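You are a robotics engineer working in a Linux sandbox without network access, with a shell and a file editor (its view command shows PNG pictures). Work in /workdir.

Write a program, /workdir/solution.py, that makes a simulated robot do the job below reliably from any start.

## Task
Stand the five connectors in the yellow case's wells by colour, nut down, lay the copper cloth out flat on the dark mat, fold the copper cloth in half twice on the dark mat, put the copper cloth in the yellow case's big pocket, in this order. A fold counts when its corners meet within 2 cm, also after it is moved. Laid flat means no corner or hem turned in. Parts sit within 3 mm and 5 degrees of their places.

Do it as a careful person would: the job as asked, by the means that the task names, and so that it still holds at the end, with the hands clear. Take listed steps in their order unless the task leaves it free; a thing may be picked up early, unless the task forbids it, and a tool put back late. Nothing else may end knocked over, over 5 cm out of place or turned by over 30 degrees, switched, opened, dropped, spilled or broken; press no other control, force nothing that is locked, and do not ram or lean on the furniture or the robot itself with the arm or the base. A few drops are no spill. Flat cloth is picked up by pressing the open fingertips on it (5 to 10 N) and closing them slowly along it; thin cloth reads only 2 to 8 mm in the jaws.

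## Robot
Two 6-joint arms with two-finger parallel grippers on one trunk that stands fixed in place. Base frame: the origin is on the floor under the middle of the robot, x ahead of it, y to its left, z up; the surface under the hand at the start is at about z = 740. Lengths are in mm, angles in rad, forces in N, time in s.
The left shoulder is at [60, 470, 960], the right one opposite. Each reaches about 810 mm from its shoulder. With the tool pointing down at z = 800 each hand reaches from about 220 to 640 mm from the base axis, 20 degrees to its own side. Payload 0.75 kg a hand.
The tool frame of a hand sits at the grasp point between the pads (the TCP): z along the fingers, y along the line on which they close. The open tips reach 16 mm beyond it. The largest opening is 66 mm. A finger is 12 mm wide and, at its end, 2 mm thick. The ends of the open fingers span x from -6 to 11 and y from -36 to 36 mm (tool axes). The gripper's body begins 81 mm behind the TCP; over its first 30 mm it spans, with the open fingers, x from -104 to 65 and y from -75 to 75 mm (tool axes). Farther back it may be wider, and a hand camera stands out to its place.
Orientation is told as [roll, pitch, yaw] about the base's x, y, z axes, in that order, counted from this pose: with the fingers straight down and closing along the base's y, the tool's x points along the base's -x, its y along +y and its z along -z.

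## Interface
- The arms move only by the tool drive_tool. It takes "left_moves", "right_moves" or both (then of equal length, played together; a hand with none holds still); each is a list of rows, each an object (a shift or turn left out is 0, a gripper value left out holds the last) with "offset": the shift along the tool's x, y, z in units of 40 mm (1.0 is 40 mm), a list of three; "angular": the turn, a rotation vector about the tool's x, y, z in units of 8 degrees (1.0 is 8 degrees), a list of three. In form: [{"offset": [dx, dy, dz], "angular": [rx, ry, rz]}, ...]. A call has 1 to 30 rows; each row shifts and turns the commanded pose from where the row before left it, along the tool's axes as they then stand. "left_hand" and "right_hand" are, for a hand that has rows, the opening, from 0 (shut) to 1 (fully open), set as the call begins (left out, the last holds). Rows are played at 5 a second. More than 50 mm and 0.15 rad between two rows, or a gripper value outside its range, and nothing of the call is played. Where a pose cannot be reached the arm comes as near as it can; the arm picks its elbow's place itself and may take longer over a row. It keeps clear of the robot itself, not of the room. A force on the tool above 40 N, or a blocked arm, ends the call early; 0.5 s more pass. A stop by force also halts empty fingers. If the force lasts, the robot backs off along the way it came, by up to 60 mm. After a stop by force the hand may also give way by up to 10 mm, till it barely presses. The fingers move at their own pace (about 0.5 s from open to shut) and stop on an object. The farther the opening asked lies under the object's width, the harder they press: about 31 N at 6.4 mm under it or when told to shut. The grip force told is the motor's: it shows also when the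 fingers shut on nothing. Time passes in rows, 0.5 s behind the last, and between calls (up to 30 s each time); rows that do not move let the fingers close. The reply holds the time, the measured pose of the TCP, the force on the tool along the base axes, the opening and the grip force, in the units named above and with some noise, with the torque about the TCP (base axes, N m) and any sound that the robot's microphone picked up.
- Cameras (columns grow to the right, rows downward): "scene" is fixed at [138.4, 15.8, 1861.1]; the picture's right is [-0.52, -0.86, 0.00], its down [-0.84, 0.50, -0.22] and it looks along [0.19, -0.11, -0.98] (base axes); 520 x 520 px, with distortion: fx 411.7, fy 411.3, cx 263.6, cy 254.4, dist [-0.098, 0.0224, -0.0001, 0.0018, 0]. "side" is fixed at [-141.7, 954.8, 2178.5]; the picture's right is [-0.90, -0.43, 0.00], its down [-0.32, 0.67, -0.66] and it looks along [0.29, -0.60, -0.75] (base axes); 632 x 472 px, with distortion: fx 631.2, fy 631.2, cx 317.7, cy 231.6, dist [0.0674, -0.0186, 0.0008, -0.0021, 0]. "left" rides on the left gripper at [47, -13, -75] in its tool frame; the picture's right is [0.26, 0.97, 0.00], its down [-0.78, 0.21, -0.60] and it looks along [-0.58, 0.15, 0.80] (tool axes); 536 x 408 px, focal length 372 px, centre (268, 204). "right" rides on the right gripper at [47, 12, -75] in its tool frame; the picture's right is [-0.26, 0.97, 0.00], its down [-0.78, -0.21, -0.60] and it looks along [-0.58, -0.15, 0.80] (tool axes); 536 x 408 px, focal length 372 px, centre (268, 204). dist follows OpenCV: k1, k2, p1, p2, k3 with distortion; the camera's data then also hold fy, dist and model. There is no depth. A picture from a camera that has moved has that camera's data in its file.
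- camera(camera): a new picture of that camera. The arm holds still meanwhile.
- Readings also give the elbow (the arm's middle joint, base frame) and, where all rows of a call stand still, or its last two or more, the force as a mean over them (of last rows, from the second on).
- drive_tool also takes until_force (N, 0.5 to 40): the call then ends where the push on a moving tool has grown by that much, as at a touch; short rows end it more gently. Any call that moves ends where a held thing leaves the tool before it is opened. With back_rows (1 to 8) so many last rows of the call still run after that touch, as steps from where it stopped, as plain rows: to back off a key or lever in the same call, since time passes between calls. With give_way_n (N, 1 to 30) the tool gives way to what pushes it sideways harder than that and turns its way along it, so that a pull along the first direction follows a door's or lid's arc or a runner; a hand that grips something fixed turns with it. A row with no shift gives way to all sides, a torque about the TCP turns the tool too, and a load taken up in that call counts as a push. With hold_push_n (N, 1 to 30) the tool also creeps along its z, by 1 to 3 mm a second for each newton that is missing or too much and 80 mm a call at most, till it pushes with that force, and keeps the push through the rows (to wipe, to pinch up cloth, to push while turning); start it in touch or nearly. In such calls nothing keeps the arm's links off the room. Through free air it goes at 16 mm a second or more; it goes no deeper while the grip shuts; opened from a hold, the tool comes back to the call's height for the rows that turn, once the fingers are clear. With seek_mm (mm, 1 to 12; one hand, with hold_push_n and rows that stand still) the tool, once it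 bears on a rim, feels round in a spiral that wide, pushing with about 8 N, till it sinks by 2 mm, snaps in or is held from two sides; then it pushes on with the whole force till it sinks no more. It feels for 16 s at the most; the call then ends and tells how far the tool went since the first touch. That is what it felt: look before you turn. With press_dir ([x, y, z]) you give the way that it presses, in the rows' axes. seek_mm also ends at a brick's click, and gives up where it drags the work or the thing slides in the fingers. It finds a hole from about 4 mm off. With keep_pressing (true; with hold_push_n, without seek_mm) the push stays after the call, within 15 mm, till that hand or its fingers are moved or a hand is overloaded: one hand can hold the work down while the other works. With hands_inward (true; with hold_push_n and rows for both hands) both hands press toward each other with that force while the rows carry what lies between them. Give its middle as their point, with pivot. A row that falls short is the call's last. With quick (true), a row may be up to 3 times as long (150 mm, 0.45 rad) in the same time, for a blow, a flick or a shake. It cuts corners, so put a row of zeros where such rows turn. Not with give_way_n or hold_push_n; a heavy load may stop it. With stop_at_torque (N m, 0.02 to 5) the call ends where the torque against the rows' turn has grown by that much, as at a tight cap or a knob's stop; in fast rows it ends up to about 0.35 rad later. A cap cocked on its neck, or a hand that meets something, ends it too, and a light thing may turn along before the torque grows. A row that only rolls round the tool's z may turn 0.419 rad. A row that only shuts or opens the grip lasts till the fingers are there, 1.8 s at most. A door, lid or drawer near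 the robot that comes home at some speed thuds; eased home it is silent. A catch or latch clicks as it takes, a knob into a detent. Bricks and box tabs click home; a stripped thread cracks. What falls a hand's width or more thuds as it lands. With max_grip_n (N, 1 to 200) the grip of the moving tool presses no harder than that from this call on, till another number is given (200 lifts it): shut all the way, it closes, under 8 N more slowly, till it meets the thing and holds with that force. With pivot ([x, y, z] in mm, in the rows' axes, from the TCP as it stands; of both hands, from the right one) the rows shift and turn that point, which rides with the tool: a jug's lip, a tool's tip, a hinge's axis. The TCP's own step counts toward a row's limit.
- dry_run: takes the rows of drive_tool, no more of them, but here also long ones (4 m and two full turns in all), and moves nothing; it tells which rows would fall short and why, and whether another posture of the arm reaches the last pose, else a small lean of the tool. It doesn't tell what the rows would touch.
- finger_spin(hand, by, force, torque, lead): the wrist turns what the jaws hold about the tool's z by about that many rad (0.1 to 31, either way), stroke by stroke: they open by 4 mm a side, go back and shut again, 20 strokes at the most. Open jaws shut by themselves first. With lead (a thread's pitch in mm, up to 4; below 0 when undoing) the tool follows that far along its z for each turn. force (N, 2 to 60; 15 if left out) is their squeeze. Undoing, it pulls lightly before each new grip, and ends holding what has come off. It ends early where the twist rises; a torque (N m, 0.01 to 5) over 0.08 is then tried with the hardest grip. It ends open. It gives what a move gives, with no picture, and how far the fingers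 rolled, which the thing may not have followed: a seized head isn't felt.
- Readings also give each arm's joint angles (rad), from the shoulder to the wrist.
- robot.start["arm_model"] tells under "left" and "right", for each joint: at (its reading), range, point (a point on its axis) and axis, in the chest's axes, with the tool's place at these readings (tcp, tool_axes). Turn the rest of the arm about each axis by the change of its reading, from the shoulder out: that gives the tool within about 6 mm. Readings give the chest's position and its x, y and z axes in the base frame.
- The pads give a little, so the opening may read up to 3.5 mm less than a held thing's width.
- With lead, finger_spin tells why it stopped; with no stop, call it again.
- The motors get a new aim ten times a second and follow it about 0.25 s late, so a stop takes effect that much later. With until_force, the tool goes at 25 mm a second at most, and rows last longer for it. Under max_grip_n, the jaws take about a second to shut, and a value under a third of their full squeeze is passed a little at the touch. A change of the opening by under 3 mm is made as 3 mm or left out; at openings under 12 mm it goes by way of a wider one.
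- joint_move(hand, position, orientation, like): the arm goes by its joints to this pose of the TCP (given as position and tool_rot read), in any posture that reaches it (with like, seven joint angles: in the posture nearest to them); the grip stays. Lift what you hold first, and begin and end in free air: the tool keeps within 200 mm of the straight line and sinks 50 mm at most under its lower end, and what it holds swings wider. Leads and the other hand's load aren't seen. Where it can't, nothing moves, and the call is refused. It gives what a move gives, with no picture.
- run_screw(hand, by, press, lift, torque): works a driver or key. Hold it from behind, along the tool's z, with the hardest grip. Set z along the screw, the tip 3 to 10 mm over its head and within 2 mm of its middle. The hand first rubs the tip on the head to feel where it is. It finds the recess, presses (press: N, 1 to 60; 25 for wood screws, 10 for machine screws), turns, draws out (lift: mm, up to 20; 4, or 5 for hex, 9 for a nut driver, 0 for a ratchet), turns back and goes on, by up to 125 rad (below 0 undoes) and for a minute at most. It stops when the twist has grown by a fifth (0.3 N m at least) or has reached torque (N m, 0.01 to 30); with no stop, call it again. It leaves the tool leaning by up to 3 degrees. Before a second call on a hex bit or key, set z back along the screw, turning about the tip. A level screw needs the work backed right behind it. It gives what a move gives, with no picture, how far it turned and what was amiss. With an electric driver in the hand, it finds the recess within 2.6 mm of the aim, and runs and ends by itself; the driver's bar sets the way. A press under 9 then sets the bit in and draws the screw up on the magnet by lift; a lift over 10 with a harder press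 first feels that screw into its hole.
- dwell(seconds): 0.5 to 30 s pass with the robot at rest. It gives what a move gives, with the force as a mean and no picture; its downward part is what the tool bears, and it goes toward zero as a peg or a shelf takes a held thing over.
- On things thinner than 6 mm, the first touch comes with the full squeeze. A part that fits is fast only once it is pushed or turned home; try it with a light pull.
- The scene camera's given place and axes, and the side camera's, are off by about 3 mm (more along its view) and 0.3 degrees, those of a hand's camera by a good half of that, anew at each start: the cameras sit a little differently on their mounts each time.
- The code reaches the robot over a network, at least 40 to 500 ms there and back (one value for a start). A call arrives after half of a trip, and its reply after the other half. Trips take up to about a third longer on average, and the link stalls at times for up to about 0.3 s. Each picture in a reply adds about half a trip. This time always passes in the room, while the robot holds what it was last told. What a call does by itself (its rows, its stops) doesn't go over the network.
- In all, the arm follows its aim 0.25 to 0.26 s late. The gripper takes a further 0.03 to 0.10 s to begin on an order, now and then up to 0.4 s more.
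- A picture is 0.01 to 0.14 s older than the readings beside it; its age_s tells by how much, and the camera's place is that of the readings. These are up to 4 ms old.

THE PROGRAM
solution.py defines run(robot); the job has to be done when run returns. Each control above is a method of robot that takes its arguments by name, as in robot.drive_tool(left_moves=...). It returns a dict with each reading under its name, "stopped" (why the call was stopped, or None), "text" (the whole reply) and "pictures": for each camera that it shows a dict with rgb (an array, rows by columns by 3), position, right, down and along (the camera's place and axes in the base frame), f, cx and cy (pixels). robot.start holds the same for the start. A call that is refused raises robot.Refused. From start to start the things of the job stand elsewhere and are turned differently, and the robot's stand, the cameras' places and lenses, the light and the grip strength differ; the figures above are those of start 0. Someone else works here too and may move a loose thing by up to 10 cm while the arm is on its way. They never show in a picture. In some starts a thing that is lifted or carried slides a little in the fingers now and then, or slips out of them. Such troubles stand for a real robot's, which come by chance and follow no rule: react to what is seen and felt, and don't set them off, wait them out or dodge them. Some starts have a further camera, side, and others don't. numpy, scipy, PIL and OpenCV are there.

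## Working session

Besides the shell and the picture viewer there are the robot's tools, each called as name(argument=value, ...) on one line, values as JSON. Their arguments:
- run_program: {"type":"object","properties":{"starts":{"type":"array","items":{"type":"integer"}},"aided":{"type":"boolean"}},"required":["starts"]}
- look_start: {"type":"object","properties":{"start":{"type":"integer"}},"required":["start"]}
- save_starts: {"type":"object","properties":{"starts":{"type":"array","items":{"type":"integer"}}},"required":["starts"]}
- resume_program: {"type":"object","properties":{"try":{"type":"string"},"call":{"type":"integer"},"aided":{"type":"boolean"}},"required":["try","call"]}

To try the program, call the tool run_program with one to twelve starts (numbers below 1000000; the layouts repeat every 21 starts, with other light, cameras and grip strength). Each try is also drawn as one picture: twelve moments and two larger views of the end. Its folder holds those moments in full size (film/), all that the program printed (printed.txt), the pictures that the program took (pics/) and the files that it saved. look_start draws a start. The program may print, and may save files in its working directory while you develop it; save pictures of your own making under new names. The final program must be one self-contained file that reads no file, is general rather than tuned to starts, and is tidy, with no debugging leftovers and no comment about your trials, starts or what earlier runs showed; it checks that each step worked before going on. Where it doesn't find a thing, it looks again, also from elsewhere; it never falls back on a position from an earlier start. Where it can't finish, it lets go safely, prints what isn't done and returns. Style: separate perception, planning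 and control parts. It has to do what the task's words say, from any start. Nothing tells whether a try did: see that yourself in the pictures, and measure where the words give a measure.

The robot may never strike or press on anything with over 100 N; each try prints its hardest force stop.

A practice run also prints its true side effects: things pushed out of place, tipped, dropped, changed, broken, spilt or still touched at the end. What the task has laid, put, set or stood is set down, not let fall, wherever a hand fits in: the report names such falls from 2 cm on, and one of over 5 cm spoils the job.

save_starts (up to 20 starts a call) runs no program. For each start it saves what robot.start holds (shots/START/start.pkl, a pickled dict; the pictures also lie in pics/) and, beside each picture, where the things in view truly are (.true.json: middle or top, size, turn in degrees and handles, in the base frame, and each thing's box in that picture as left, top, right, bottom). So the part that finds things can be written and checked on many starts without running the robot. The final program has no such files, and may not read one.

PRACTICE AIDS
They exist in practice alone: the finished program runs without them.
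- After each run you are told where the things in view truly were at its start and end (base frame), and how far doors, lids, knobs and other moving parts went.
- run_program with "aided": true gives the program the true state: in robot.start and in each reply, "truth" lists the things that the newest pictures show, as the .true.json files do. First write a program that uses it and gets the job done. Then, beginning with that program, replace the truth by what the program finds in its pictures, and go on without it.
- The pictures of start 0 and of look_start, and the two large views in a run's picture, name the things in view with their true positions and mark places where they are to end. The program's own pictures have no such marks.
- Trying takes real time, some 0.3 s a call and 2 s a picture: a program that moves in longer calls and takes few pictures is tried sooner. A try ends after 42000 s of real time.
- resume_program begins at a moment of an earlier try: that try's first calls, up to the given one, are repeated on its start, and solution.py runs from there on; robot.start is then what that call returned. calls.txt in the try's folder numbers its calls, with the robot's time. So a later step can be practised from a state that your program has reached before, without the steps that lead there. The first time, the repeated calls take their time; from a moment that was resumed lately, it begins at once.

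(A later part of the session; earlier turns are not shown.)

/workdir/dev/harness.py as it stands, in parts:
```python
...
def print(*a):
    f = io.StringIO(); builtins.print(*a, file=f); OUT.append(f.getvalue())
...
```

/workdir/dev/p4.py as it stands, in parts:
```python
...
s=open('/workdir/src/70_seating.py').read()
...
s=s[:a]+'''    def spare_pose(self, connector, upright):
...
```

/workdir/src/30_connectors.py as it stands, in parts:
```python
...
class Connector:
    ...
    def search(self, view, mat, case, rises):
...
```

run_program(starts=[272,273,274,275,276,277,278,279], aided=true)

```text
start 272: the program ran to its end; ended at 861 s after 493 calls; force stops 0; side effects: shield cloth is still touched; picture: runs/090_start272/film.png
truly, at the start (base frame, mm): red attenuator middle [308.0, -556.0, 768.0], turned 43.0 degrees; orange attenuator middle [227.0, -360.0, 768.0], turned -122.0 degrees; blue attenuator middle [222.0, -280.0, 768.0], turned -91.0 degrees; white finned load middle [254.0, -453.0, 769.0], turned -92.0 degrees; green stub aerial middle [261.0, -313.0, 780.0], turned 127.0 degrees; copper cloth middle [410.0, 294.0, 760.0], its own corners [[468.0, 370.0, 744.0], [405.0, 307.0, 741.0], [325.0, 206.0, 741.0], [484.0, 346.0, 741.0]], 21% lying open; dark mat top [430.0, -30.0, 742.0], turned -90.0 degrees; yellow case's big pocket top [465.0, -375.0, 744.0], turned -90.0 degrees; yellow case middle [435.0, -375.0, 757.0], turned -90.0 degrees
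truly, at the end (base frame, mm): red attenuator middle [308.0, -556.0, 768.0], turned 43.0 degrees; orange attenuator middle [227.0, -360.0, 768.0], turned -122.0 degrees; blue attenuator middle [222.0, -280.0, 768.0], turned -91.0 degrees; white finned load middle [254.0, -453.0, 769.0], turned -92.0 degrees; green stub aerial middle [261.0, -313.0, 780.0], turned 127.0 degrees; copper cloth middle [468.0, 31.0, 752.0], its own corners [[392.0, 25.0, 744.0], [557.0, 237.0, 751.0], [339.0, 48.0, 758.0], [538.0, -165.0, 764.0]], 48% lying open; dark mat top [430.0, -30.0, 742.0], turned -90.0 degrees; yellow case's big pocket top [466.0, -375.0, 744.0], turned -90.0 degrees; leaflet middle [772.0, -190.0, 873.0], turned -93.0 degrees; yellow case middle [435.0, -375.0, 757.0], turned -90.0 degrees
21 O D 37 S 50 L 87 A L 100 KR F1 51 (7) e9 F2 27 (21) FQ g6 26 (10) e10 W g6 26 (10) e8 END0 26 (10) G 16 O D 34 D 56 S 49 TIME t860

start 273: the program ran to its end; ended at 804 s after 553 calls; force stops 0; side effects: none; picture: runs/090_start273/film.png
truly, at the start (base frame, mm): red attenuator middle [313.0, -581.0, 768.0], turned -94.0 degrees; orange attenuator middle [222.0, -409.0, 768.0], turned -172.0 degrees; blue attenuator middle [226.0, -301.0, 768.0], turned -99.0 degrees; white finned load middle [252.0, -523.0, 769.0], turned -159.0 degrees; green stub aerial middle [259.0, -344.0, 780.0], turned -52.0 degrees; copper cloth middle [429.0, 303.0, 762.0], its own corners [[524.0, 330.0, 741.0], [429.0, 302.0, 741.0], [327.0, 242.0, 741.0], [506.0, 333.0, 760.0]], 19% lying open; dark mat top [430.0, -30.0, 742.0], turned -90.0 degrees; yellow case's big pocket top [465.0, -375.0, 744.0], turned -90.0 degrees; yellow case middle [435.0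, -375.0, 757.0], turned -90.0 degrees
truly, at the end (base frame, mm): red attenuator middle [313.0, -581.0, 768.0], turned -94.0 degrees; orange attenuator middle [222.0, -409.0, 768.0], turned -172.0 degrees; blue attenuator middle [226.0, -301.0, 768.0], turned -99.0 degrees; white finned load middle [252.0, -523.0, 769.0], turned -159.0 degrees; green stub aerial middle [259.0, -344.0, 780.0], turned -52.0 degrees; copper cloth middle [398.0, -21.0, 745.0], its own corners [[327.0, 140.0, 743.0], [324.0, 141.0, 746.0], [326.0, -185.0, 743.0], [330.0, -186.0, 743.0]], 51% lying open; dark mat top [430.0, -30.0, 742.0], turned -90.0 degrees; yellow case's big pocket top [465.0, -375.0, 744.0], turned -90.0 degrees; yellow case middle [435.0, -375.0, 757.0], turned -90.0 degrees
19 O D 37 D 46 S 55 L 96 A L ! 26 O D ! 19 O D 37 D 61 S 47 L 92 B 92 At L 98 B 99 KL F1 51 (4) e5 TIME t803

start 274: the program ran to its end; ended at 813 s after 509 calls; force stops 0; side effects: shield cloth is still touched; picture: runs/090_start274/film.png
truly, at the start (base frame, mm): red attenuator middle [254.0, -479.0, 768.0], turned -88.0 degrees; orange attenuator middle [253.0, -361.0, 768.0], turned -36.0 degrees; blue attenuator middle [227.0, -282.0, 768.0], turned -95.0 degrees; white finned load middle [350.0, -569.0, 769.0], turned 108.0 degrees; green stub aerial middle [292.0, -560.0, 780.0], turned -145.0 degrees; copper cloth middle [443.0, 336.0, 757.0], its own corners [[533.0, 379.0, 741.0], [437.0, 352.0, 741.0], [334.0, 273.0, 741.0], [510.0, 321.0, 741.0]], 21% lying open; dark mat top [430.0, -30.0, 742.0], turned -90.0 degrees; yellow case's big pocket top [465.0, -375.0, 744.0], turned -90.0 degrees; yellow case middle [435.0, -375.0, 757.0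], turned -90.0 degrees
truly, at the end (base frame, mm): red attenuator middle [254.0, -479.0, 768.0], turned -88.0 degrees; orange attenuator middle [253.0, -361.0, 768.0], turned -36.0 degrees; blue attenuator middle [227.0, -282.0, 768.0], turned -95.0 degrees; white finned load middle [350.0, -569.0, 769.0], turned 108.0 degrees; green stub aerial middle [292.0, -560.0, 780.0], turned -145.0 degrees; copper cloth middle [351.0, 255.0, 755.0], its own corners [[273.0, 198.0, 754.0], [389.0, 91.0, 753.0], [281.0, 206.0, 762.0], [302.0, 334.0, 785.0]], 34% lying open; dark mat top [430.0, -30.0, 742.0], turned -90.0 degrees; yellow case's big pocket top [465.0, -375.0, 744.0], turned -90.0 degrees; leaflet middle [803.0, -69.0, 873.0], turned -94.0 degrees
21 O D 42 S 46 L 100 KL F1 51 (11) e5 F2 27 (26) FQ g5 27 (24) e25 Dt 26 (16) e11 W g5 26 (18) e17 G 19 O D 34 D 37 S 50 L 98 KL F1 50 (23) e16 G D 35 O TIME t812

start 275: the program ran to its end; ended at 836 s after 525 calls; force stops 0; side effects: none; picture: runs/090_start275/film.png
truly, at the start (base frame, mm): red attenuator middle [251.0, -373.0, 768.0], turned -73.0 degrees; orange attenuator middle [253.0, -451.0, 768.0], turned -97.0 degrees; blue attenuator middle [244.0, -270.0, 768.0], turned -95.0 degrees; white finned load middle [333.0, -562.0, 769.0], turned 32.0 degrees; green stub aerial middle [237.0, -318.0, 780.0], turned 74.0 degrees; copper cloth middle [402.0, 297.0, 759.0], its own corners [[458.0, 384.0, 741.0], [398.0, 311.0, 741.0], [334.0, 197.0, 741.0], [466.0, 361.0, 741.0]], 23% lying open; dark mat top [430.0, -30.0, 742.0], turned -90.0 degrees; yellow case's big pocket top [465.0, -375.0, 744.0], turned -90.0 degrees; yellow case middle [435.0, -375.0, 757.0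], turned -90.0 degrees; leaflet middle [789.0, 22.0, 873.0], turned -94.0 degrees
truly, at the end (base frame, mm): red attenuator middle [251.0, -373.0, 768.0], turned -73.0 degrees; orange attenuator middle [253.0, -451.0, 768.0], turned -97.0 degrees; blue attenuator middle [244.0, -270.0, 768.0], turned -95.0 degrees; white finned load middle [333.0, -562.0, 769.0], turned 32.0 degrees; green stub aerial middle [237.0, -318.0, 780.0], turned 74.0 degrees; copper cloth middle [435.0, -17.0, 743.0], its own corners [[591.0, -185.0, 743.0], [283.0, -156.0, 752.0], [279.0, 149.0, 748.0], [601.0, 137.0, 748.0]], 100% lying open; dark mat top [430.0, -30.0, 742.0], turned -90.0 degrees; yellow case's big pocket top [465.0, -375.0, 744.0], turned -90.0 degrees; yellow case middle [435.0, -375.0, 757.0], turned -90.0 degrees; leaflet middle [789.0, 22.0, 873.0], turned -94.0 degrees
23 O D 38 S 55 L 81 A L 100 B 100 At L 100 B 99 At L 100 B 99 At L 99 B 100 At L 100 TIME t835

start 276: the program ran to its end; ended at 855 s after 536 calls; force stops 0; side effects: none; picture: runs/090_start276/film.png
truly, at the start (base frame, mm): red attenuator middle [417.0, -635.0, 768.0], turned -1.0 degrees; orange attenuator middle [291.0, -512.0, 768.0], turned -87.0 degrees; blue attenuator middle [296.0, -447.0, 768.0], turned 178.0 degrees; white finned load middle [381.0, -587.0, 769.0], turned -72.0 degrees; green stub aerial middle [304.0, -318.0, 780.0], turned 170.0 degrees; copper cloth middle [471.0, 295.0, 761.0], its own corners [[546.0, 360.0, 749.0], [461.0, 302.0, 741.0], [380.0, 218.0, 741.0], [530.0, 288.0, 752.0]], 17% lying open; dark mat top [480.0, -80.0, 742.0], turned -90.0 degrees; yellow case's big pocket top [515.0, -425.0, 744.0], turned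 -90.0 degrees; yellow case middle [485.0, -425.0, 757.0], turned -90.0 degrees
truly, at the end (base frame, mm): red attenuator middle [417.0, -635.0, 768.0], turned -1.0 degrees; orange attenuator middle [291.0, -512.0, 768.0], turned -87.0 degrees; blue attenuator middle [296.0, -447.0, 768.0], turned 178.0 degrees; white finned load middle [381.0, -587.0, 769.0], turned -72.0 degrees; green stub aerial middle [304.0, -318.0, 780.0], turned 170.0 degrees; copper cloth middle [452.0, -53.0, 743.0], its own corners [[299.0, 106.0, 743.0], [614.0, 103.0, 753.0], [607.0, -211.0, 747.0], [289.0, -211.0, 743.0]], 97% lying open; dark mat top [480.0, -80.0, 742.0], turned -90.0 degrees; yellow case's big pocket top [515.0, -425.0, 744.0], turned -90.0 degrees; yellow case middle [485.0, -425.0, 757.0], turned -90.0 degrees
17 O D 36 D 37 S 42 L 47 O D 43 S 46 L 96 KR F1 53 (44) G D 42 O D 50 D 54 S 61 L 100 B 97 TIME t854

start 277: the program ran to its end; ended at 823 s after 564 calls; force stops 0; side effects: shield cloth is still touched; picture: runs/090_start277/film.png
truly, at the start (base frame, mm): red attenuator middle [281.0, -480.0, 768.0], turned -136.0 degrees; orange attenuator middle [444.0, -532.0, 768.0], turned -56.0 degrees; blue attenuator middle [289.0, -281.0, 768.0], turned -80.0 degrees; white finned load middle [378.0, -529.0, 769.0], turned -111.0 degrees; green stub aerial middle [285.0, -369.0, 780.0], turned -108.0 degrees; copper cloth middle [451.0, 274.0, 759.0], its own corners [[503.0, 358.0, 750.0], [448.0, 286.0, 741.0], [365.0, 184.0, 741.0], [534.0, 336.0, 741.0]], 24% lying open; dark mat top [480.0, -30.0, 742.0], turned -90.0 degrees; yellow case's big pocket top [515.0, -375.0, 744.0], turned -90.0 degrees; yellow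 case middle [485.0, -375.0, 757.0], turned -90.0 degrees
truly, at the end (base frame, mm): red attenuator middle [281.0, -480.0, 768.0], turned -136.0 degrees; orange attenuator middle [444.0, -532.0, 768.0], turned -56.0 degrees; blue attenuator middle [289.0, -281.0, 768.0], turned -80.0 degrees; white finned load middle [378.0, -529.0, 769.0], turned -111.0 degrees; green stub aerial middle [285.0, -369.0, 780.0], turned -108.0 degrees; copper cloth middle [415.0, 18.0, 751.0], its own corners [[571.0, 116.0, 743.0], [300.0, 149.0, 760.0], [291.0, -119.0, 759.0], [510.0, -92.0, 752.0]], 65% lying open; dark mat top [480.0, -30.0, 742.0], turned -90.0 degrees; yellow case's big pocket top [515.0, -375.0, 744.0], turned -90.0 degrees; yellow case middle [485.0, -375.0, 757.0], turned -90.0 degrees; leaflet middle [829.0, -73.0, 873.0], turned -101.0 degrees
24 O D 36 S 45 L 86 A L 99 KR F1 51 (8) e8 F2 25 (14) FQ g5 26 (9) e8 W g5 26 (10) e7 END0 26 (10) G 18 O D 32 D 40 S 39 L 67 A TIME t822

start 278: the program ran to its end; ended at 830 s after 540 calls; force stops 0; side effects: none; picture: runs/090_start278/film.png
truly, at the start (base frame, mm): red attenuator middle [241.0, -361.0, 768.0], turned -16.0 degrees; orange attenuator middle [259.0, -409.0, 768.0], turned -100.0 degrees; blue attenuator middle [241.0, -274.0, 768.0], turned -85.0 degrees; white finned load middle [241.0, -494.0, 769.0], turned 85.0 degrees; green stub aerial middle [238.0, -315.0, 780.0], turned -85.0 degrees; copper cloth middle [439.0, 307.0, 761.0], its own corners [[519.0, 359.0, 741.0], [435.0, 323.0, 741.0], [351.0, 230.0, 741.0], [489.0, 298.0, 741.0]], 19% lying open; dark mat top [430.0, -30.0, 742.0], turned -90.0 degrees; yellow case's big pocket top [465.0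, -375.0, 744.0], turned -90.0 degrees; yellow case middle [435.0, -375.0, 757.0], turned -90.0 degrees
truly, at the end (base frame, mm): red attenuator middle [241.0, -361.0, 768.0], turned -16.0 degrees; orange attenuator middle [259.0, -409.0, 768.0], turned -100.0 degrees; blue attenuator middle [241.0, -274.0, 768.0], turned -85.0 degrees; white finned load middle [241.0, -494.0, 769.0], turned 85.0 degrees; green stub aerial middle [238.0, -315.0, 780.0], turned -85.0 degrees; copper cloth middle [412.0, -114.0, 747.0], its own corners [[337.0, -56.0, 754.0], [333.0, -45.0, 747.0], [317.0, -52.0, 745.0], [318.0, -55.0, 743.0]], 26% lying open; dark mat top [430.0, -30.0, 742.0], turned -90.0 degrees; yellow case's big pocket top [465.0, -375.0, 744.0], turned -90.0 degrees; yellow case middle [435.0, -375.0, 757.0], turned -90.0 degrees
19 O D 32 D 42 S 53 L 99 B 99 KL F1 51 (11) e9 F2 27 (32) G D 42 O D 46 S 49 L 99 KR F1 49 (7) e11 F2 27 (24) FQ g3 26 (22) e24 TIME t829

start 279: the program ran to its end; ended at 839 s after 438 calls; force stops 0; side effects: shield cloth is still touched; picture: runs/090_start279/film.png
truly, at the start (base frame, mm): red attenuator middle [363.0, -630.0, 768.0], turned 31.0 degrees; orange attenuator middle [332.0, -526.0, 768.0], turned -166.0 degrees; blue attenuator middle [253.0, -270.0, 768.0], turned -111.0 degrees; white finned load middle [235.0, -417.0, 769.0], turned 37.0 degrees; green stub aerial middle [257.0, -331.0, 780.0], turned -91.0 degrees; copper cloth middle [365.0, 285.0, 761.0], its own corners [[471.0, 327.0, 760.0], [373.0, 290.0, 741.0], [246.0, 245.0, 741.0], [435.0, 310.0, 766.0]], 21% lying open; dark mat top [430.0, -30.0, 742.0], turned -90.0 degrees; yellow case's big pocket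 top [465.0, -375.0, 744.0], turned -90.0 degrees; yellow case middle [435.0, -375.0, 757.0], turned -90.0 degrees
truly, at the end (base frame, mm): red attenuator middle [363.0, -630.0, 768.0], turned 31.0 degrees; orange attenuator middle [332.0, -526.0, 768.0], turned -166.0 degrees; blue attenuator middle [253.0, -270.0, 768.0], turned -111.0 degrees; white finned load middle [235.0, -417.0, 769.0], turned 37.0 degrees; green stub aerial middle [257.0, -331.0, 780.0], turned -91.0 degrees; copper cloth middle [369.0, 243.0, 754.0], its own corners [[334.0, 117.0, 750.0], [331.0, 320.0, 744.0], [297.0, 212.0, 741.0], [465.0, 90.0, 753.0]], 35% lying open; dark mat top [430.0, -30.0, 742.0], turned -90.0 degrees; yellow case's big pocket top [466.0, -375.0, 744.0], turned -90.0 degrees; leaflet middle [807.0, -34.0, 873.0], turned -92.0 degrees
21 O D 37 D 46 S 52 L 99 B 99 KL F1 50 (10) e11 F2 26 (27) FQ g4 26 (23) e23 Dt 26 (13) e13 W g4 26 (14) e11 END0 26 (14) G 18 O D 33 TIME t837
```

```bash
cd /workdir/dev; cat > t150.py <<'E'
import glob,re,json,numpy as np,sys
for f in sorted(sum((glob.glob('/workdir/runs/%s_*/log.txt'%r) for r in sys.argv[1:]),[])):
    print(f[14:26]); line=''; B=[]; D=[]
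    for l in open(f):
        m=re.match(r'(\[\d+\]) (OPEN_OUT|LAY_AGAIN|TURN_OVER|SMOOTH|HALVE|QUARTER|FETCH) t=(\d+)',l)
        if m:
            if line: print(line)
            line='  %s %s t%s'%(m[1],m[2][:5],m[3]); B=[]
        m=re.search(r'DOWN (\w) (\d+) (c\d) along (\d+) across (\d+) up (-?\d+) z (-?\d+)',l)
        if m: line+=' %s%s:%s(%s,%s,z%s)'%(m[1],m[2],m[3],m[4],m[5],m[7])
        if 'gaps' in l and line.split()[1] not in('HALVE','QUART'): line+='='+l.split('gaps')[1].split(' at')[0].replace(' ','')
        if 'FACE' in l: line+=' F'+l.split()[2]
        if 'SETBACK' in l: line+=' !'+l.split('SETBACK')[1].strip()[:50]
        if 'SHAPE' in l: line+=' <'+l.split()[2].split('/')[1][2:]+'>' if '/0' in l or '/1' in l else ''
        m=re.search(r'BLUNT ([-\d.]+) \S+ short (-?\d+) z (-?\d+) sides \S+ (c\d)',l)
        if m:
            B.append('%s %.0f/%s/%s'%(m[4],float(m[1]),m[2],m[3]))
            if len(B)==4: line+='\n          nR %s  fR %s  fL %s  nL %s'%(B[3],B[1],B[0],B[2]); B=[]
        if 'STRIP' in l: line+=' '+l.split('STRIP')[1].strip()
        if 'STACK' in l: line+='\n          '+l.split('STACK')[1].strip()
    print(line)
E
python3 t150.py 090
```

```text
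090_start272
 <21>
  [40] OPEN_ t76 l30:c2(3,0,z-3)=[0.0] l38:c2(14,1,z-2)=[1.7] <37> r30:c0(1,0,z-1)=[0.0] r38:c0(8,0,z0)=[0.0]=[2.2] <5> l30:c3(5,2,z0)=[1.5] F1 <87>
  [171] LAY_A t285 l30:c2(0,6,z6) r30:c1(0,0,z2)=[1.8,1.5] F-1 <0>
          nR c1 2/4/1  fR c0 2/9/1  fL c3 2/3/2  nL c2 2/-1/7
  [208] HALVE t356 <51> 8.5 L [-3,4,1] R [-6,4,2]
  [234] QUART t408 <27> <26>
          9.5 offset [1,5] top [322,-57] [5,8,1] [1,8,3] [1,0,5] bottom [319,-53,743] 3d 10 <26>
          8.1 offset [3,7] top [381,-322] [2,2,1] [-2,3,2] [-4,-5,4] bottom [383,-315,745] 3d 10 <26>
  [328] FETCH t590=[2.0] <16>
  [348] OPEN_ t642 l30:c3(60,15,z0)=[0.0] l38:c3(42,1,z0)=[7.6] <34> l30:c1(1,2,z0)=[1.5] <57> r30:c3(4,2,z0)=[0.0] r38:c3(10,0,z0)=[2.0] <49> l30:c2(5,3,z0)=[0.0] l38:c2(16,1,z1)=[1.8] F1
090_start273
 <19>
  [40] OPEN_ t66 l30:c2(45,45,z-2)=[0.0] l38:c2(33,50,z-2)=[0.0]=[2.7] <37> l30:c0(2,1,z-1)=[0.0] l38:c0(12,1,z0)=[2.0] <46> r30:c2(2,0,z-1)=[0.0] r38:c2(12,1,z0)=[2.0] <55> l30:c1(3,2,z0)=[1.6] F1 <96>
  [213] LAY_A t295 l30:c0(0,4,z3) r30:c3(26,27,z19)=[1.6,1.6] F-1 !the cloth has left the fingers <26>
  [240] OPEN_ t337 l30:c3(56,53,z31)=[0.0] l38:c3(35,51,z32)=[12.1] !stopped in row 29 (left hand): the held thing left <19>
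  [278] OPEN_ t385 l30:c0(75,32,z0)=[1.6] <37> l30:c1(0,1,z0)=[1.6] <61> r30:c3(27,20,z0)=[0.0] r38:c3(14,19,z0)=[2.3] <47> l30:c0(5,1,z0)=[0.0] l38:c0(13,1,z0)=[2.0] F1 <92>
          nR c3 19/41/0  fR c2 0/14/12  fL c1 0/10/6  nL c0 2/5/0
  [425] SMOOT t598 <92>
          nR c3 23/60/0  fR c2 1/11/13  fL c1 1/12/6  nL c0 2/3/0
  [449] TURN_ t638 l30:c1(0,4,z3) r30:c2(1,1,z0)=[1.6,0.0] r38:c2(8,1,z6)=[2.0] F-1 <98>
          nR c2 1/-5/0  fR c3 22/48/26  fL c0 0/6/9  nL c1 1/2/1
  [504] SMOOT t718 <99>
          nR c2 1/-3/0  fR c3 1/19/24  fL c0 0/7/9  nL c1 1/0/1
  [528] HALVE t759 <51> 4.6 L [-3,1,3] R [-4,1,0]
090_start274
 <21>
  [40] OPEN_ t64 l30:c2(5,2,z-2)=[0.0] l38:c2(17,0,z-2)=[1.7] <42> r30:c0(2,1,z-1)=[0.0] r38:c0(15,1,z0)=[1.7] <46> l30:c3(1,7,z11)=[1.4] F1 <0>
          nR c0 1/2/2  fR c1 1/7/2  fL c2 1/6/5  nL c3 1/4/8
  [156] HALVE t229 <51> 4.6 L [-1,-4,10] R [-7,-3,1]
  [182] QUART t273 <27> <27>
          24.6 offset [-24,1] top [347,-55] [3,2,2] [13,7,3] [19,0,14] bottom [323,-54,743] 3d 24 <26>
          11.0 offset [-8,8] top [328,-59] [-2,2,1] [-3,4,3] [0,-4,15] bottom [323,-54,743] 3d 16 <26>
          17.2 offset [1,16] top [380,-333] [0,1,2] [0,3,3] [0,-13,12] bottom [381,-316,745] 3d 18
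  [290] FETCH t451=[2.0] <19>
  [310] OPEN_ t498 l30:c0(4,5,z0)=[1.4] <34> l30:c2(3,3,z0)=[0.3] l38:c2(12,1,z0)=[1.7] <37> r30:c0(2,2,z3)=[1.7] <5> l30:c3(4,6,z19)=[1.7] F1 <98>
          nR c0 0/-1/12  fR c1 0/9/4  fL c2 0/5/1  nL c3 4/9/15
  [433] HALVE t688 <5> 15.6 L [5,-13,18] R [-2,-4,11]
  [459] FETCH t733=[0.0]=[2.0] <35>
  [492] OPEN_ t794 l30:c1(3,7,z11)=[1.4]
090_start275
 <23>
  [40] OPEN_ t69 l30:c2(3,1,z-2)=[0.0] l38:c2(7,3,z-2)=[1.8] <38> r30:c0(47,46,z2)=[0.0] r38:c0(39,44,z2)=[1.9] <55> l30:c3(23,12,z0)=[1.8] F1 <81>
  [151] LAY_A t234 l30:c2(4,0,z2) r30:c1(8,19,z0)=[1.8,2.2] F-1 <0>
          nR c1 11/29/18  fR c0 0/3/5  fL c3 19/10/16  nL c2 1/5/0
  [190] SMOOT t300 <0>
          nR c1 5/14/16  fR c0 0/-0/5  fL c3 18/6/14  nL c2 1/4/0
  [229] TURN_ t364 l30:c3(3,1,z3) r30:c0(3,3,z0)=[1.7,0.0] r38:c0(14,2,z6)=[1.9] F-1 <0>
          nR c0 1/4/0  fR c1 11/6/0  fL c2 0/-0/6  nL c3 1/6/0
  [286] SMOOT t449 <99>
          nR c0 1/2/0  fR c1 12/15/0  fL c2 1/-2/5  nL c3 1/8/0
  [310] TURN_ t493 l30:c2(2,1,z-1) r30:c1(8,3,z0)=[0.0,2.2] l38:c2(12,1,z5)=[3.4] F-1 <0>
          nR c1 8/24/9  fR c0 0/-1/0  fL c3 1/0/4  nL c2 2/7/2
  [365] SMOOT t579 <99>
          nR c1 7/15/10  fR c0 1/-2/0  fL c3 1/3/4  nL c2 3/6/2
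  [389] TURN_ t621 l30:c3(2,4,z0) r30:c0(3,5,z-1)=[1.7,0.0] r38:c0(14,2,z0)=[2.4] F-1 <99>
          nR c0 1/4/6  fR c1 9/9/0  fL c2 1/3/6  nL c3 1/7/0
  [444] SMOOT t705 <0>
          nR c0 1/5/5  fR c1 12/15/0  fL c2 0/2/6  nL c3 2/7/0
  [468] TURN_ t747 l30:c2(4,0,z0) r30:c1(7,13,z0)=[0.0,1.9] l38:c2(14,2,z3)=[3.1] F-1 <0>
          nR c1 16/27/9  fR c0 1/3/0  fL c3 1/1/5  nL c2 2/5/5
090_start276
 <17>
  [40] OPEN_ t71 l30:c2(3,7,z-2)=[0.0] l38:c2(16,5,z-2)=[2.3] <36> l30:c0(5,2,z0)=[0.0] l38:c0(18,4,z8)=[12.0] <37> r30:c2(28,50,z6)=[0.0] r38:c2(15,51,z2)=[9.9] <42> l30:c1(6,0,z-1)=[0.0] l38:c1(5,4,z1)=[2.3] F1 <47>
  [214] OPEN_ t320 l30:c1(5,6,z0)=[0.0] l38:c1(7,5,z3)=[2.3] <43> r30:c3(7,1,z0)=[1.8] <46> l30:c0(1,8,z0)=[0.0] l38:c0(14,7,z0)=[1.8] F1 <96>
          nR c3 1/1/3  fR c2 0/5/5  fL c1 0/23/20  nL c0 0/-1/12
  [332] HALVE t504 <53>
  [354] FETCH t548=[2.6] <42>
  [374] OPEN_ t592 l30:c1(12,9,z-2)=[1.8] <5> <54> r30:c3(10,6,z0)=[0.0] r38:c3(21,7,z0)=[2.1] <61> l30:c0(5,5,z0)=[0.0] l38:c0(16,9,z0)=[2.3] F1 <0>
          nR c3 10/5/0  fR c2 0/1/4  fL c1 8/24/10  nL c0 3/4/0
  [497] SMOOT t788 <97>
          nR c3 6/-2/0  fR c2 0/-0/4  fL c1 0/15/10  nL c0 1/5/0
090_start277
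 <24>
  [40] OPEN_ t65 l30:c2(6,2,z-2)=[0.0] l38:c2(18,1,z-1)=[2.0] <36> r30:c0(0,5,z-1)=[0.0] r38:c0(14,5,z0)=[1.7] <45> l30:c1(9,1,z0)=[2.0] F1 <86>
  [153] LAY_A t222 l30:c2(3,11,z0) r30:c3(1,4,z0)=[0.0,1.5] l38:c2(8,9,z4)=[1.7] F-1 <99>
          nR c3 1/-3/2  fR c0 2/10/0  fL c1 1/22/19  nL c2 1/-7/0
  [208] HALVE t301 <51> 8.4 L [-6,4,3] R [-5,1,2]
  [233] QUART t345 <25> <26>
          8.2 offset [-7,3] top [391,-56] [1,3,0] [3,5,1] [6,2,7] bottom [378,-55,743] 3d 9 <26>
          6.6 offset [0,6] top [435,-325] [1,2,1] [1,2,3] [1,-3,10] bottom [429,-320,745] 3d 10 <26>
  [328] FETCH t505=[1.9] <18>
  [348] OPEN_ t553 l30:c2(46,60,z0)=[0.0] l38:c2(6,55,z0)=[2.4] <32> l30:c0(1,5,z0)=[0.0] l38:c0(13,7,z1)=[2.0] <4> r30:c2(14,5,z0)=[0.0] r38:c2(6,0,z14)=[2.2] <39> l30:c1(7,8,z8)=[0.9] l38:c1(17,4,z16)=[2.4] F1 <67>
  [527] LAY_A t786 l30:c0(2,10,z0) r30:c3(2,2,z7)=[0.0,1.2] l38:c0(9,9,z0)=[1.5] F-1
090_start278
 <19>
  [40] OPEN_ t65 l30:c2(49,54,z-2)=[0.0] l38:c2(39,57,z-2)=[3.6] <32> l30:c0(0,10,z13)=[0.0] l38:c0(14,5,z7)=[1.8] <42> r30:c2(2,5,z0)=[0.0] r38:c2(20,8,z-1)=[0.0]=[2.1] <53> l30:c3(3,2,z1)=[1.5] F1 <99>
          nR c2 6/7/0  fR c1 0/3/0  fL c0 -0/2/3  nL c3 1/5/4
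  [220] SMOOT t302 <99>
          nR c2 1/-0/0  fR c1 0/2/0  fL c0 0/2/3  nL c3 1/5/4
  [244] HALVE t341 <51> 9.3 L [-4,-6,8] R [-6,-3,0]
  [269] QUART t385 <27>
  [316] FETCH t462=[0.0]=[1.8] <42>
  [348] OPEN_ t522 l30:c1(1,7,z0)=[1.5] <46> r30:c3(2,0,z3)=[1.2] <49> l30:c0(1,1,z0)=[0.0] l38:c2(8,3,z-1)=[1.5] F1 <99>
          nR c3 0/5/6  fR c2 2/2/0  fL c1 1/3/5  nL c0 1/4/4
  [447] HALVE t671 <49> 11.3 L [-3,-2,6] R [-4,0,6]
  [473] QUART t717 <27> <26>
          24.5 offset [-24,6] top [337,-58] [-1,3,2] [15,10,4] [19,-1,11] bottom [318,-55,743] 3d 22
090_start279
 <21>
  [40] OPEN_ t81 l30:c2(53,53,z-2)=[0.0] l38:c2(44,50,z-2)=[2.7] <37> l30:c0(1,2,z0)=[0.0] l38:c0(13,2,z4)=[1.7] <46> r30:c2(3,0,z0)=[0.0] r38:c2(15,2,z0)=[2.0] <52> l30:c1(0,2,z0)=[1.4] F1 <99>
          nR c2 6/6/0  fR c3 0/9/10  fL c0 0/4/2  nL c1 1/3/5
  [199] SMOOT t362 <99>
          nR c2 2/0/0  fR c3 0/9/9  fL c0 0/5/2  nL c1 2/3/5
  [223] HALVE t409 <5> 10.6 L [-3,-8,5] R [-5,-4,1]
  [249] QUART t464 <26> <26>
          22.8 offset [-17,-6] top [348,-52] [2,4,4] [8,7,3] [20,8,7] bottom [326,-60,748] 3d 23 <26>
          12.5 offset [-6,-6] top [334,-50] [0,6,2] [1,9,5] [5,9,8] bottom [326,-60,747] 3d 13 <26>
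          11.3 offset [-8,1] top [397,-316] [2,3,3] [4,7,6] [11,3,8] bottom [387,-318,749] 3d 14 <26>
  [359] FETCH t684=[2.0] <18>
  [379] OPEN_ t739 l30:c2(42,43,z0)=[0.0] l38:c2(29,40,z0)=[2.4] <33> l30:c3(9,4,z9)=[1.0]
```

```bash
cd /workdir; ls; ls src old dev | head -150; wc -l src/*
```

```text
dev
mont.py
old
pics
runs
shots
solution.py
src
start0
sum.py
sum.txt
dev:
base0.py
build.py
c10.py
c11.py
c12.py
c13.py
c2.py
c3.py
c4.py
c5.py
c6.py
c7.py
c8.py
c9.py
close.pkl
common.py
e1.py
e10.py
e11.py
e12.py
e13.py
e14.py
e15.py
e16.py
e17.py
e18.py
e19.py
e2.py
e20.py
e3.py
e30.py
e31.py
e32.py
e33.py
e34.py
e4.py
e40.py
e41.py
e42.py
e43.py
e44.py
e45.py
e46.py
e5.py
e50.py
e51.py
e52.py
e53.py
e6.py
e60.py
e7.py
e70.py
e71.py
e72.py
e8.py
e80.py
e81.py
e82.py
e83.py
e9.py
ed.py
edit1.py
edit2.py
f2.pkl
fake.py
harness.py
lib.py
lint.py
mm.py
old2_35_cloth.py
old2_80_cloth.py
old_80_cloth.py
p1.py
p2.py
p3.py
p4.py
p76.py
p77.py
p78.py
p79.py
p80.py
p81.py
p90.py
p91.py
p92.py
p93.py
r46.pkl
r82.py
res.sh
src_v1
t1.py
t10.py
t100.py
t101.py
t102.py
t103.py
t104.py
t105.py
t106.py
t107.py
t108.py
t109.py
t11.py
t110.py
t111.py
t112.py
t113.py
t114.py
t115.py
t116.py
t117.py
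t118.py
t12.py
t120.py
t121.py
t122.py
t123.py
t124.py
t125.py
t126.py
t127.py
t128.py
t13.py
t130.py
t131.py
t132.py
t133.py
t134.py
t14.py
t140.py
t141.py
t142.py
t143.py
t144.py
t145.py
t146.py
t147.py
t148.py
t149.py
t15.py
t150.py
t16.py
t17.py
t18.py
t19.py
t2.py
t20.py
t21.py
t22.py
   276 src/10_geometry.py
   395 src/20_vision.py
   240 src/30_connectors.py
   256 src/35_cloth.py
   230 src/40_planning.py
   145 src/50_control.py
   106 src/60_survey.py
   348 src/70_seating.py
   630 src/80_cloth.py
   138 src/90_packing.py
  2764 total
```

```bash
cd /workdir; cat src/90_packing.py
```

```text
# ======================================================================================
# The order of the steps
# ======================================================================================

class Packing:
    """Looks at the cloth and takes the step that its state calls for, till it lies folded in the pocket."""

    MOST_STEPS = 400
    # After this many seconds, on the robot's clock or on the computer's, the cloth is packed as it has come out.
    PATIENCE = np.array([10000.0, 32000.0])
    # How much too long the sides may be: after the first fold, just after the second, and once it is squared up.
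    STRIP_SLACK, ROUGH_SLACK, PACKET_SLACK = 13.0, 22.0, 9.5
    # How far apart the corners may look after the first fold, and after the second: at first and in the end.
    STRIP_SPREAD, PACKET_SPREADS = 15.0, (13.0, 16.5)
    # Between these spreads the top corner is worth drawing over the others.
    DRAWN_FROM, DRAWN_UP_TO = 12.0, 38.0

    def __init__(self, job):
        self.job, self.spreading, self.folding = job, Spreading(job), Folding(job)
        self.history, self.faults = [], set()

    def last(self, *steps):
        return bool(self.history) and self.history[-1] in steps

    def repeats(self, step):
        """How many times running that step has just been taken."""
        return len(list(itertools.takewhile(lambda taken: taken == step, reversed(self.history))))

    def time_used(self):
        return np.max((self.job.clock(), time.monotonic() - self.job.began) / self.PATIENCE)

    def late(self):
        return self.time_used() > 1

    def accepts(self, good, fault):
        """Whether to go on from a result: if it is good, or if it is too late for another."""
        self.faults.discard(fault)
        if not good and self.late():
            self.faults.add(fault)
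        return good or self.late()

    def meets(self, spread):
        """Whether the packet's corners look close enough; with a margin while there is time for another try."""
        return spread < np.interp(self.time_used(), (0.4, 0.9), self.PACKET_SPREADS)

    def in_pocket(self, shape):
        return self.last(self.folding.stow) and beyond_pocket(shape, self.job.case) < 6

    def packed(self, shape):
        return self.in_pocket(shape) and self.accepts(self.meets(self.folding.look_at_stack(shape)),
                                                      "the corners of the second fold do not meet")

    def step_for_packet(self, shape):
        folding, half = self.folding, CLOTH_SIDE / 2
        if self.last(folding.quarter):
            return folding.square_up if measures(shape, half, half, self.ROUGH_SLACK) or self.late() else None
        if self.last(folding.stow):
            return None if self.in_pocket(shape) else folding.stow
        spread = folding.look_at_stack(shape)
        if self.DRAWN_FROM < spread < self.DRAWN_UP_TO:
            if norm(top_shift(folding.stack)) > 5 * (1 + self.repeats(folding.draw_top)):
                return folding.draw_top
        good = self.meets(spread) and measures(shape, half, half, self.PACKET_SLACK)
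        return folding.stow if self.accepts(good, "the corners of the second fold do not meet") else None

    def step_for_strip(self, shape):
        good = self.folding.look_at_strip(shape) < self.STRIP_SPREAD
        return self.folding.quarter if self.accepts(good, "the corners of the first fold do not meet") else None

    def step_for_square(self, shape):
        spreading = self.spreading
        corners = spreading.look_at_corners(shape)
        if turned_in(corners, NEAT_CORNERS) and not self.last(spreading.smooth):
            return spreading.smooth
        flat = not turned_in(corners, FLAT_CORNERS)
        return self.folding.halve if self.accepts(flat, "a corner of the cloth was turned in") else spreading.turn_over

    def step_onward(self, shape):
        """The step that goes on from cloth of that shape; None if it has to be spread anew."""
        folding, half = self.folding, CLOTH_SIDE / 2
        if self.last(folding.quarter, folding.square_up, folding.draw_top, folding.stow):
            if measures(shape, half, half, 40):
                return self.step_for_packet(shape)
        if self.last(folding.halve, folding.quarter) and measures(shape, half, CLOTH_SIDE, self.STRIP_SLACK):
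            return self.step_for_strip(shape)
        if is_square(shape) and lies_ready(shape, self.job.mat):
            return self.step_for_square(shape)
        return None

    def step_anew(self, shape):
        """The step that spreads cloth of that shape anew."""
        spreading, folding = self.spreading, self.folding
        if shape.share > 0.68:
            return spreading.lay_again if self.repeats(spreading.lay_again) < 5 else spreading.fetch
        folded = self.last(folding.halve, folding.quarter, folding.square_up, folding.draw_top, folding.stow)
        stuck = folded or self.repeats(spreading.open_out) > 1 or not best_tip(self.job.rig.arms["left"], shape)
        return spreading.fetch if stuck else spreading.open_out

    def run(self):
        """Gives what is amiss with the cloth in the end."""
        for _ in range(self.MOST_STEPS):
            shape = self.spreading.shape()
            try:
                if self.packed(shape):
                    return sorted(self.faults)
                step = self.step_onward(shape)
                if step is None or self.repeats(step) > 2:
                    if self.late():
                        break
                    step = self.step_anew(shape)
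                self.job.report(f"{step.__name__}: the cloth covers {shape.share:.0%} of its size")
                self.history.append(step)
                step(shape)
            except Setback as trouble:
                self.job.report(trouble)
                self.spreading.let_go()
        return ["the cloth does not lie folded twice in the pocket"]


def do_job(job):
    """Gives what is not done."""
    job.survey()
    undone = [f"the {name} connector is not in its well" for name in Seating(job).run()]
    job.find_landmarks()
    return undone + Packing(job).run()


def run(robot):
    job = Job(robot)
    try:
        undone = do_job(job)
    except Setback as trouble:
        undone = [f"the job was broken off: {trouble}"]
        job.rig.still(HANDS, 2, gaps=dict.fromkeys(HANDS, FULL_GAP))
    job.park(*HANDS)
    job.report("not done: " + "; ".join(undone) if undone else "done")
```

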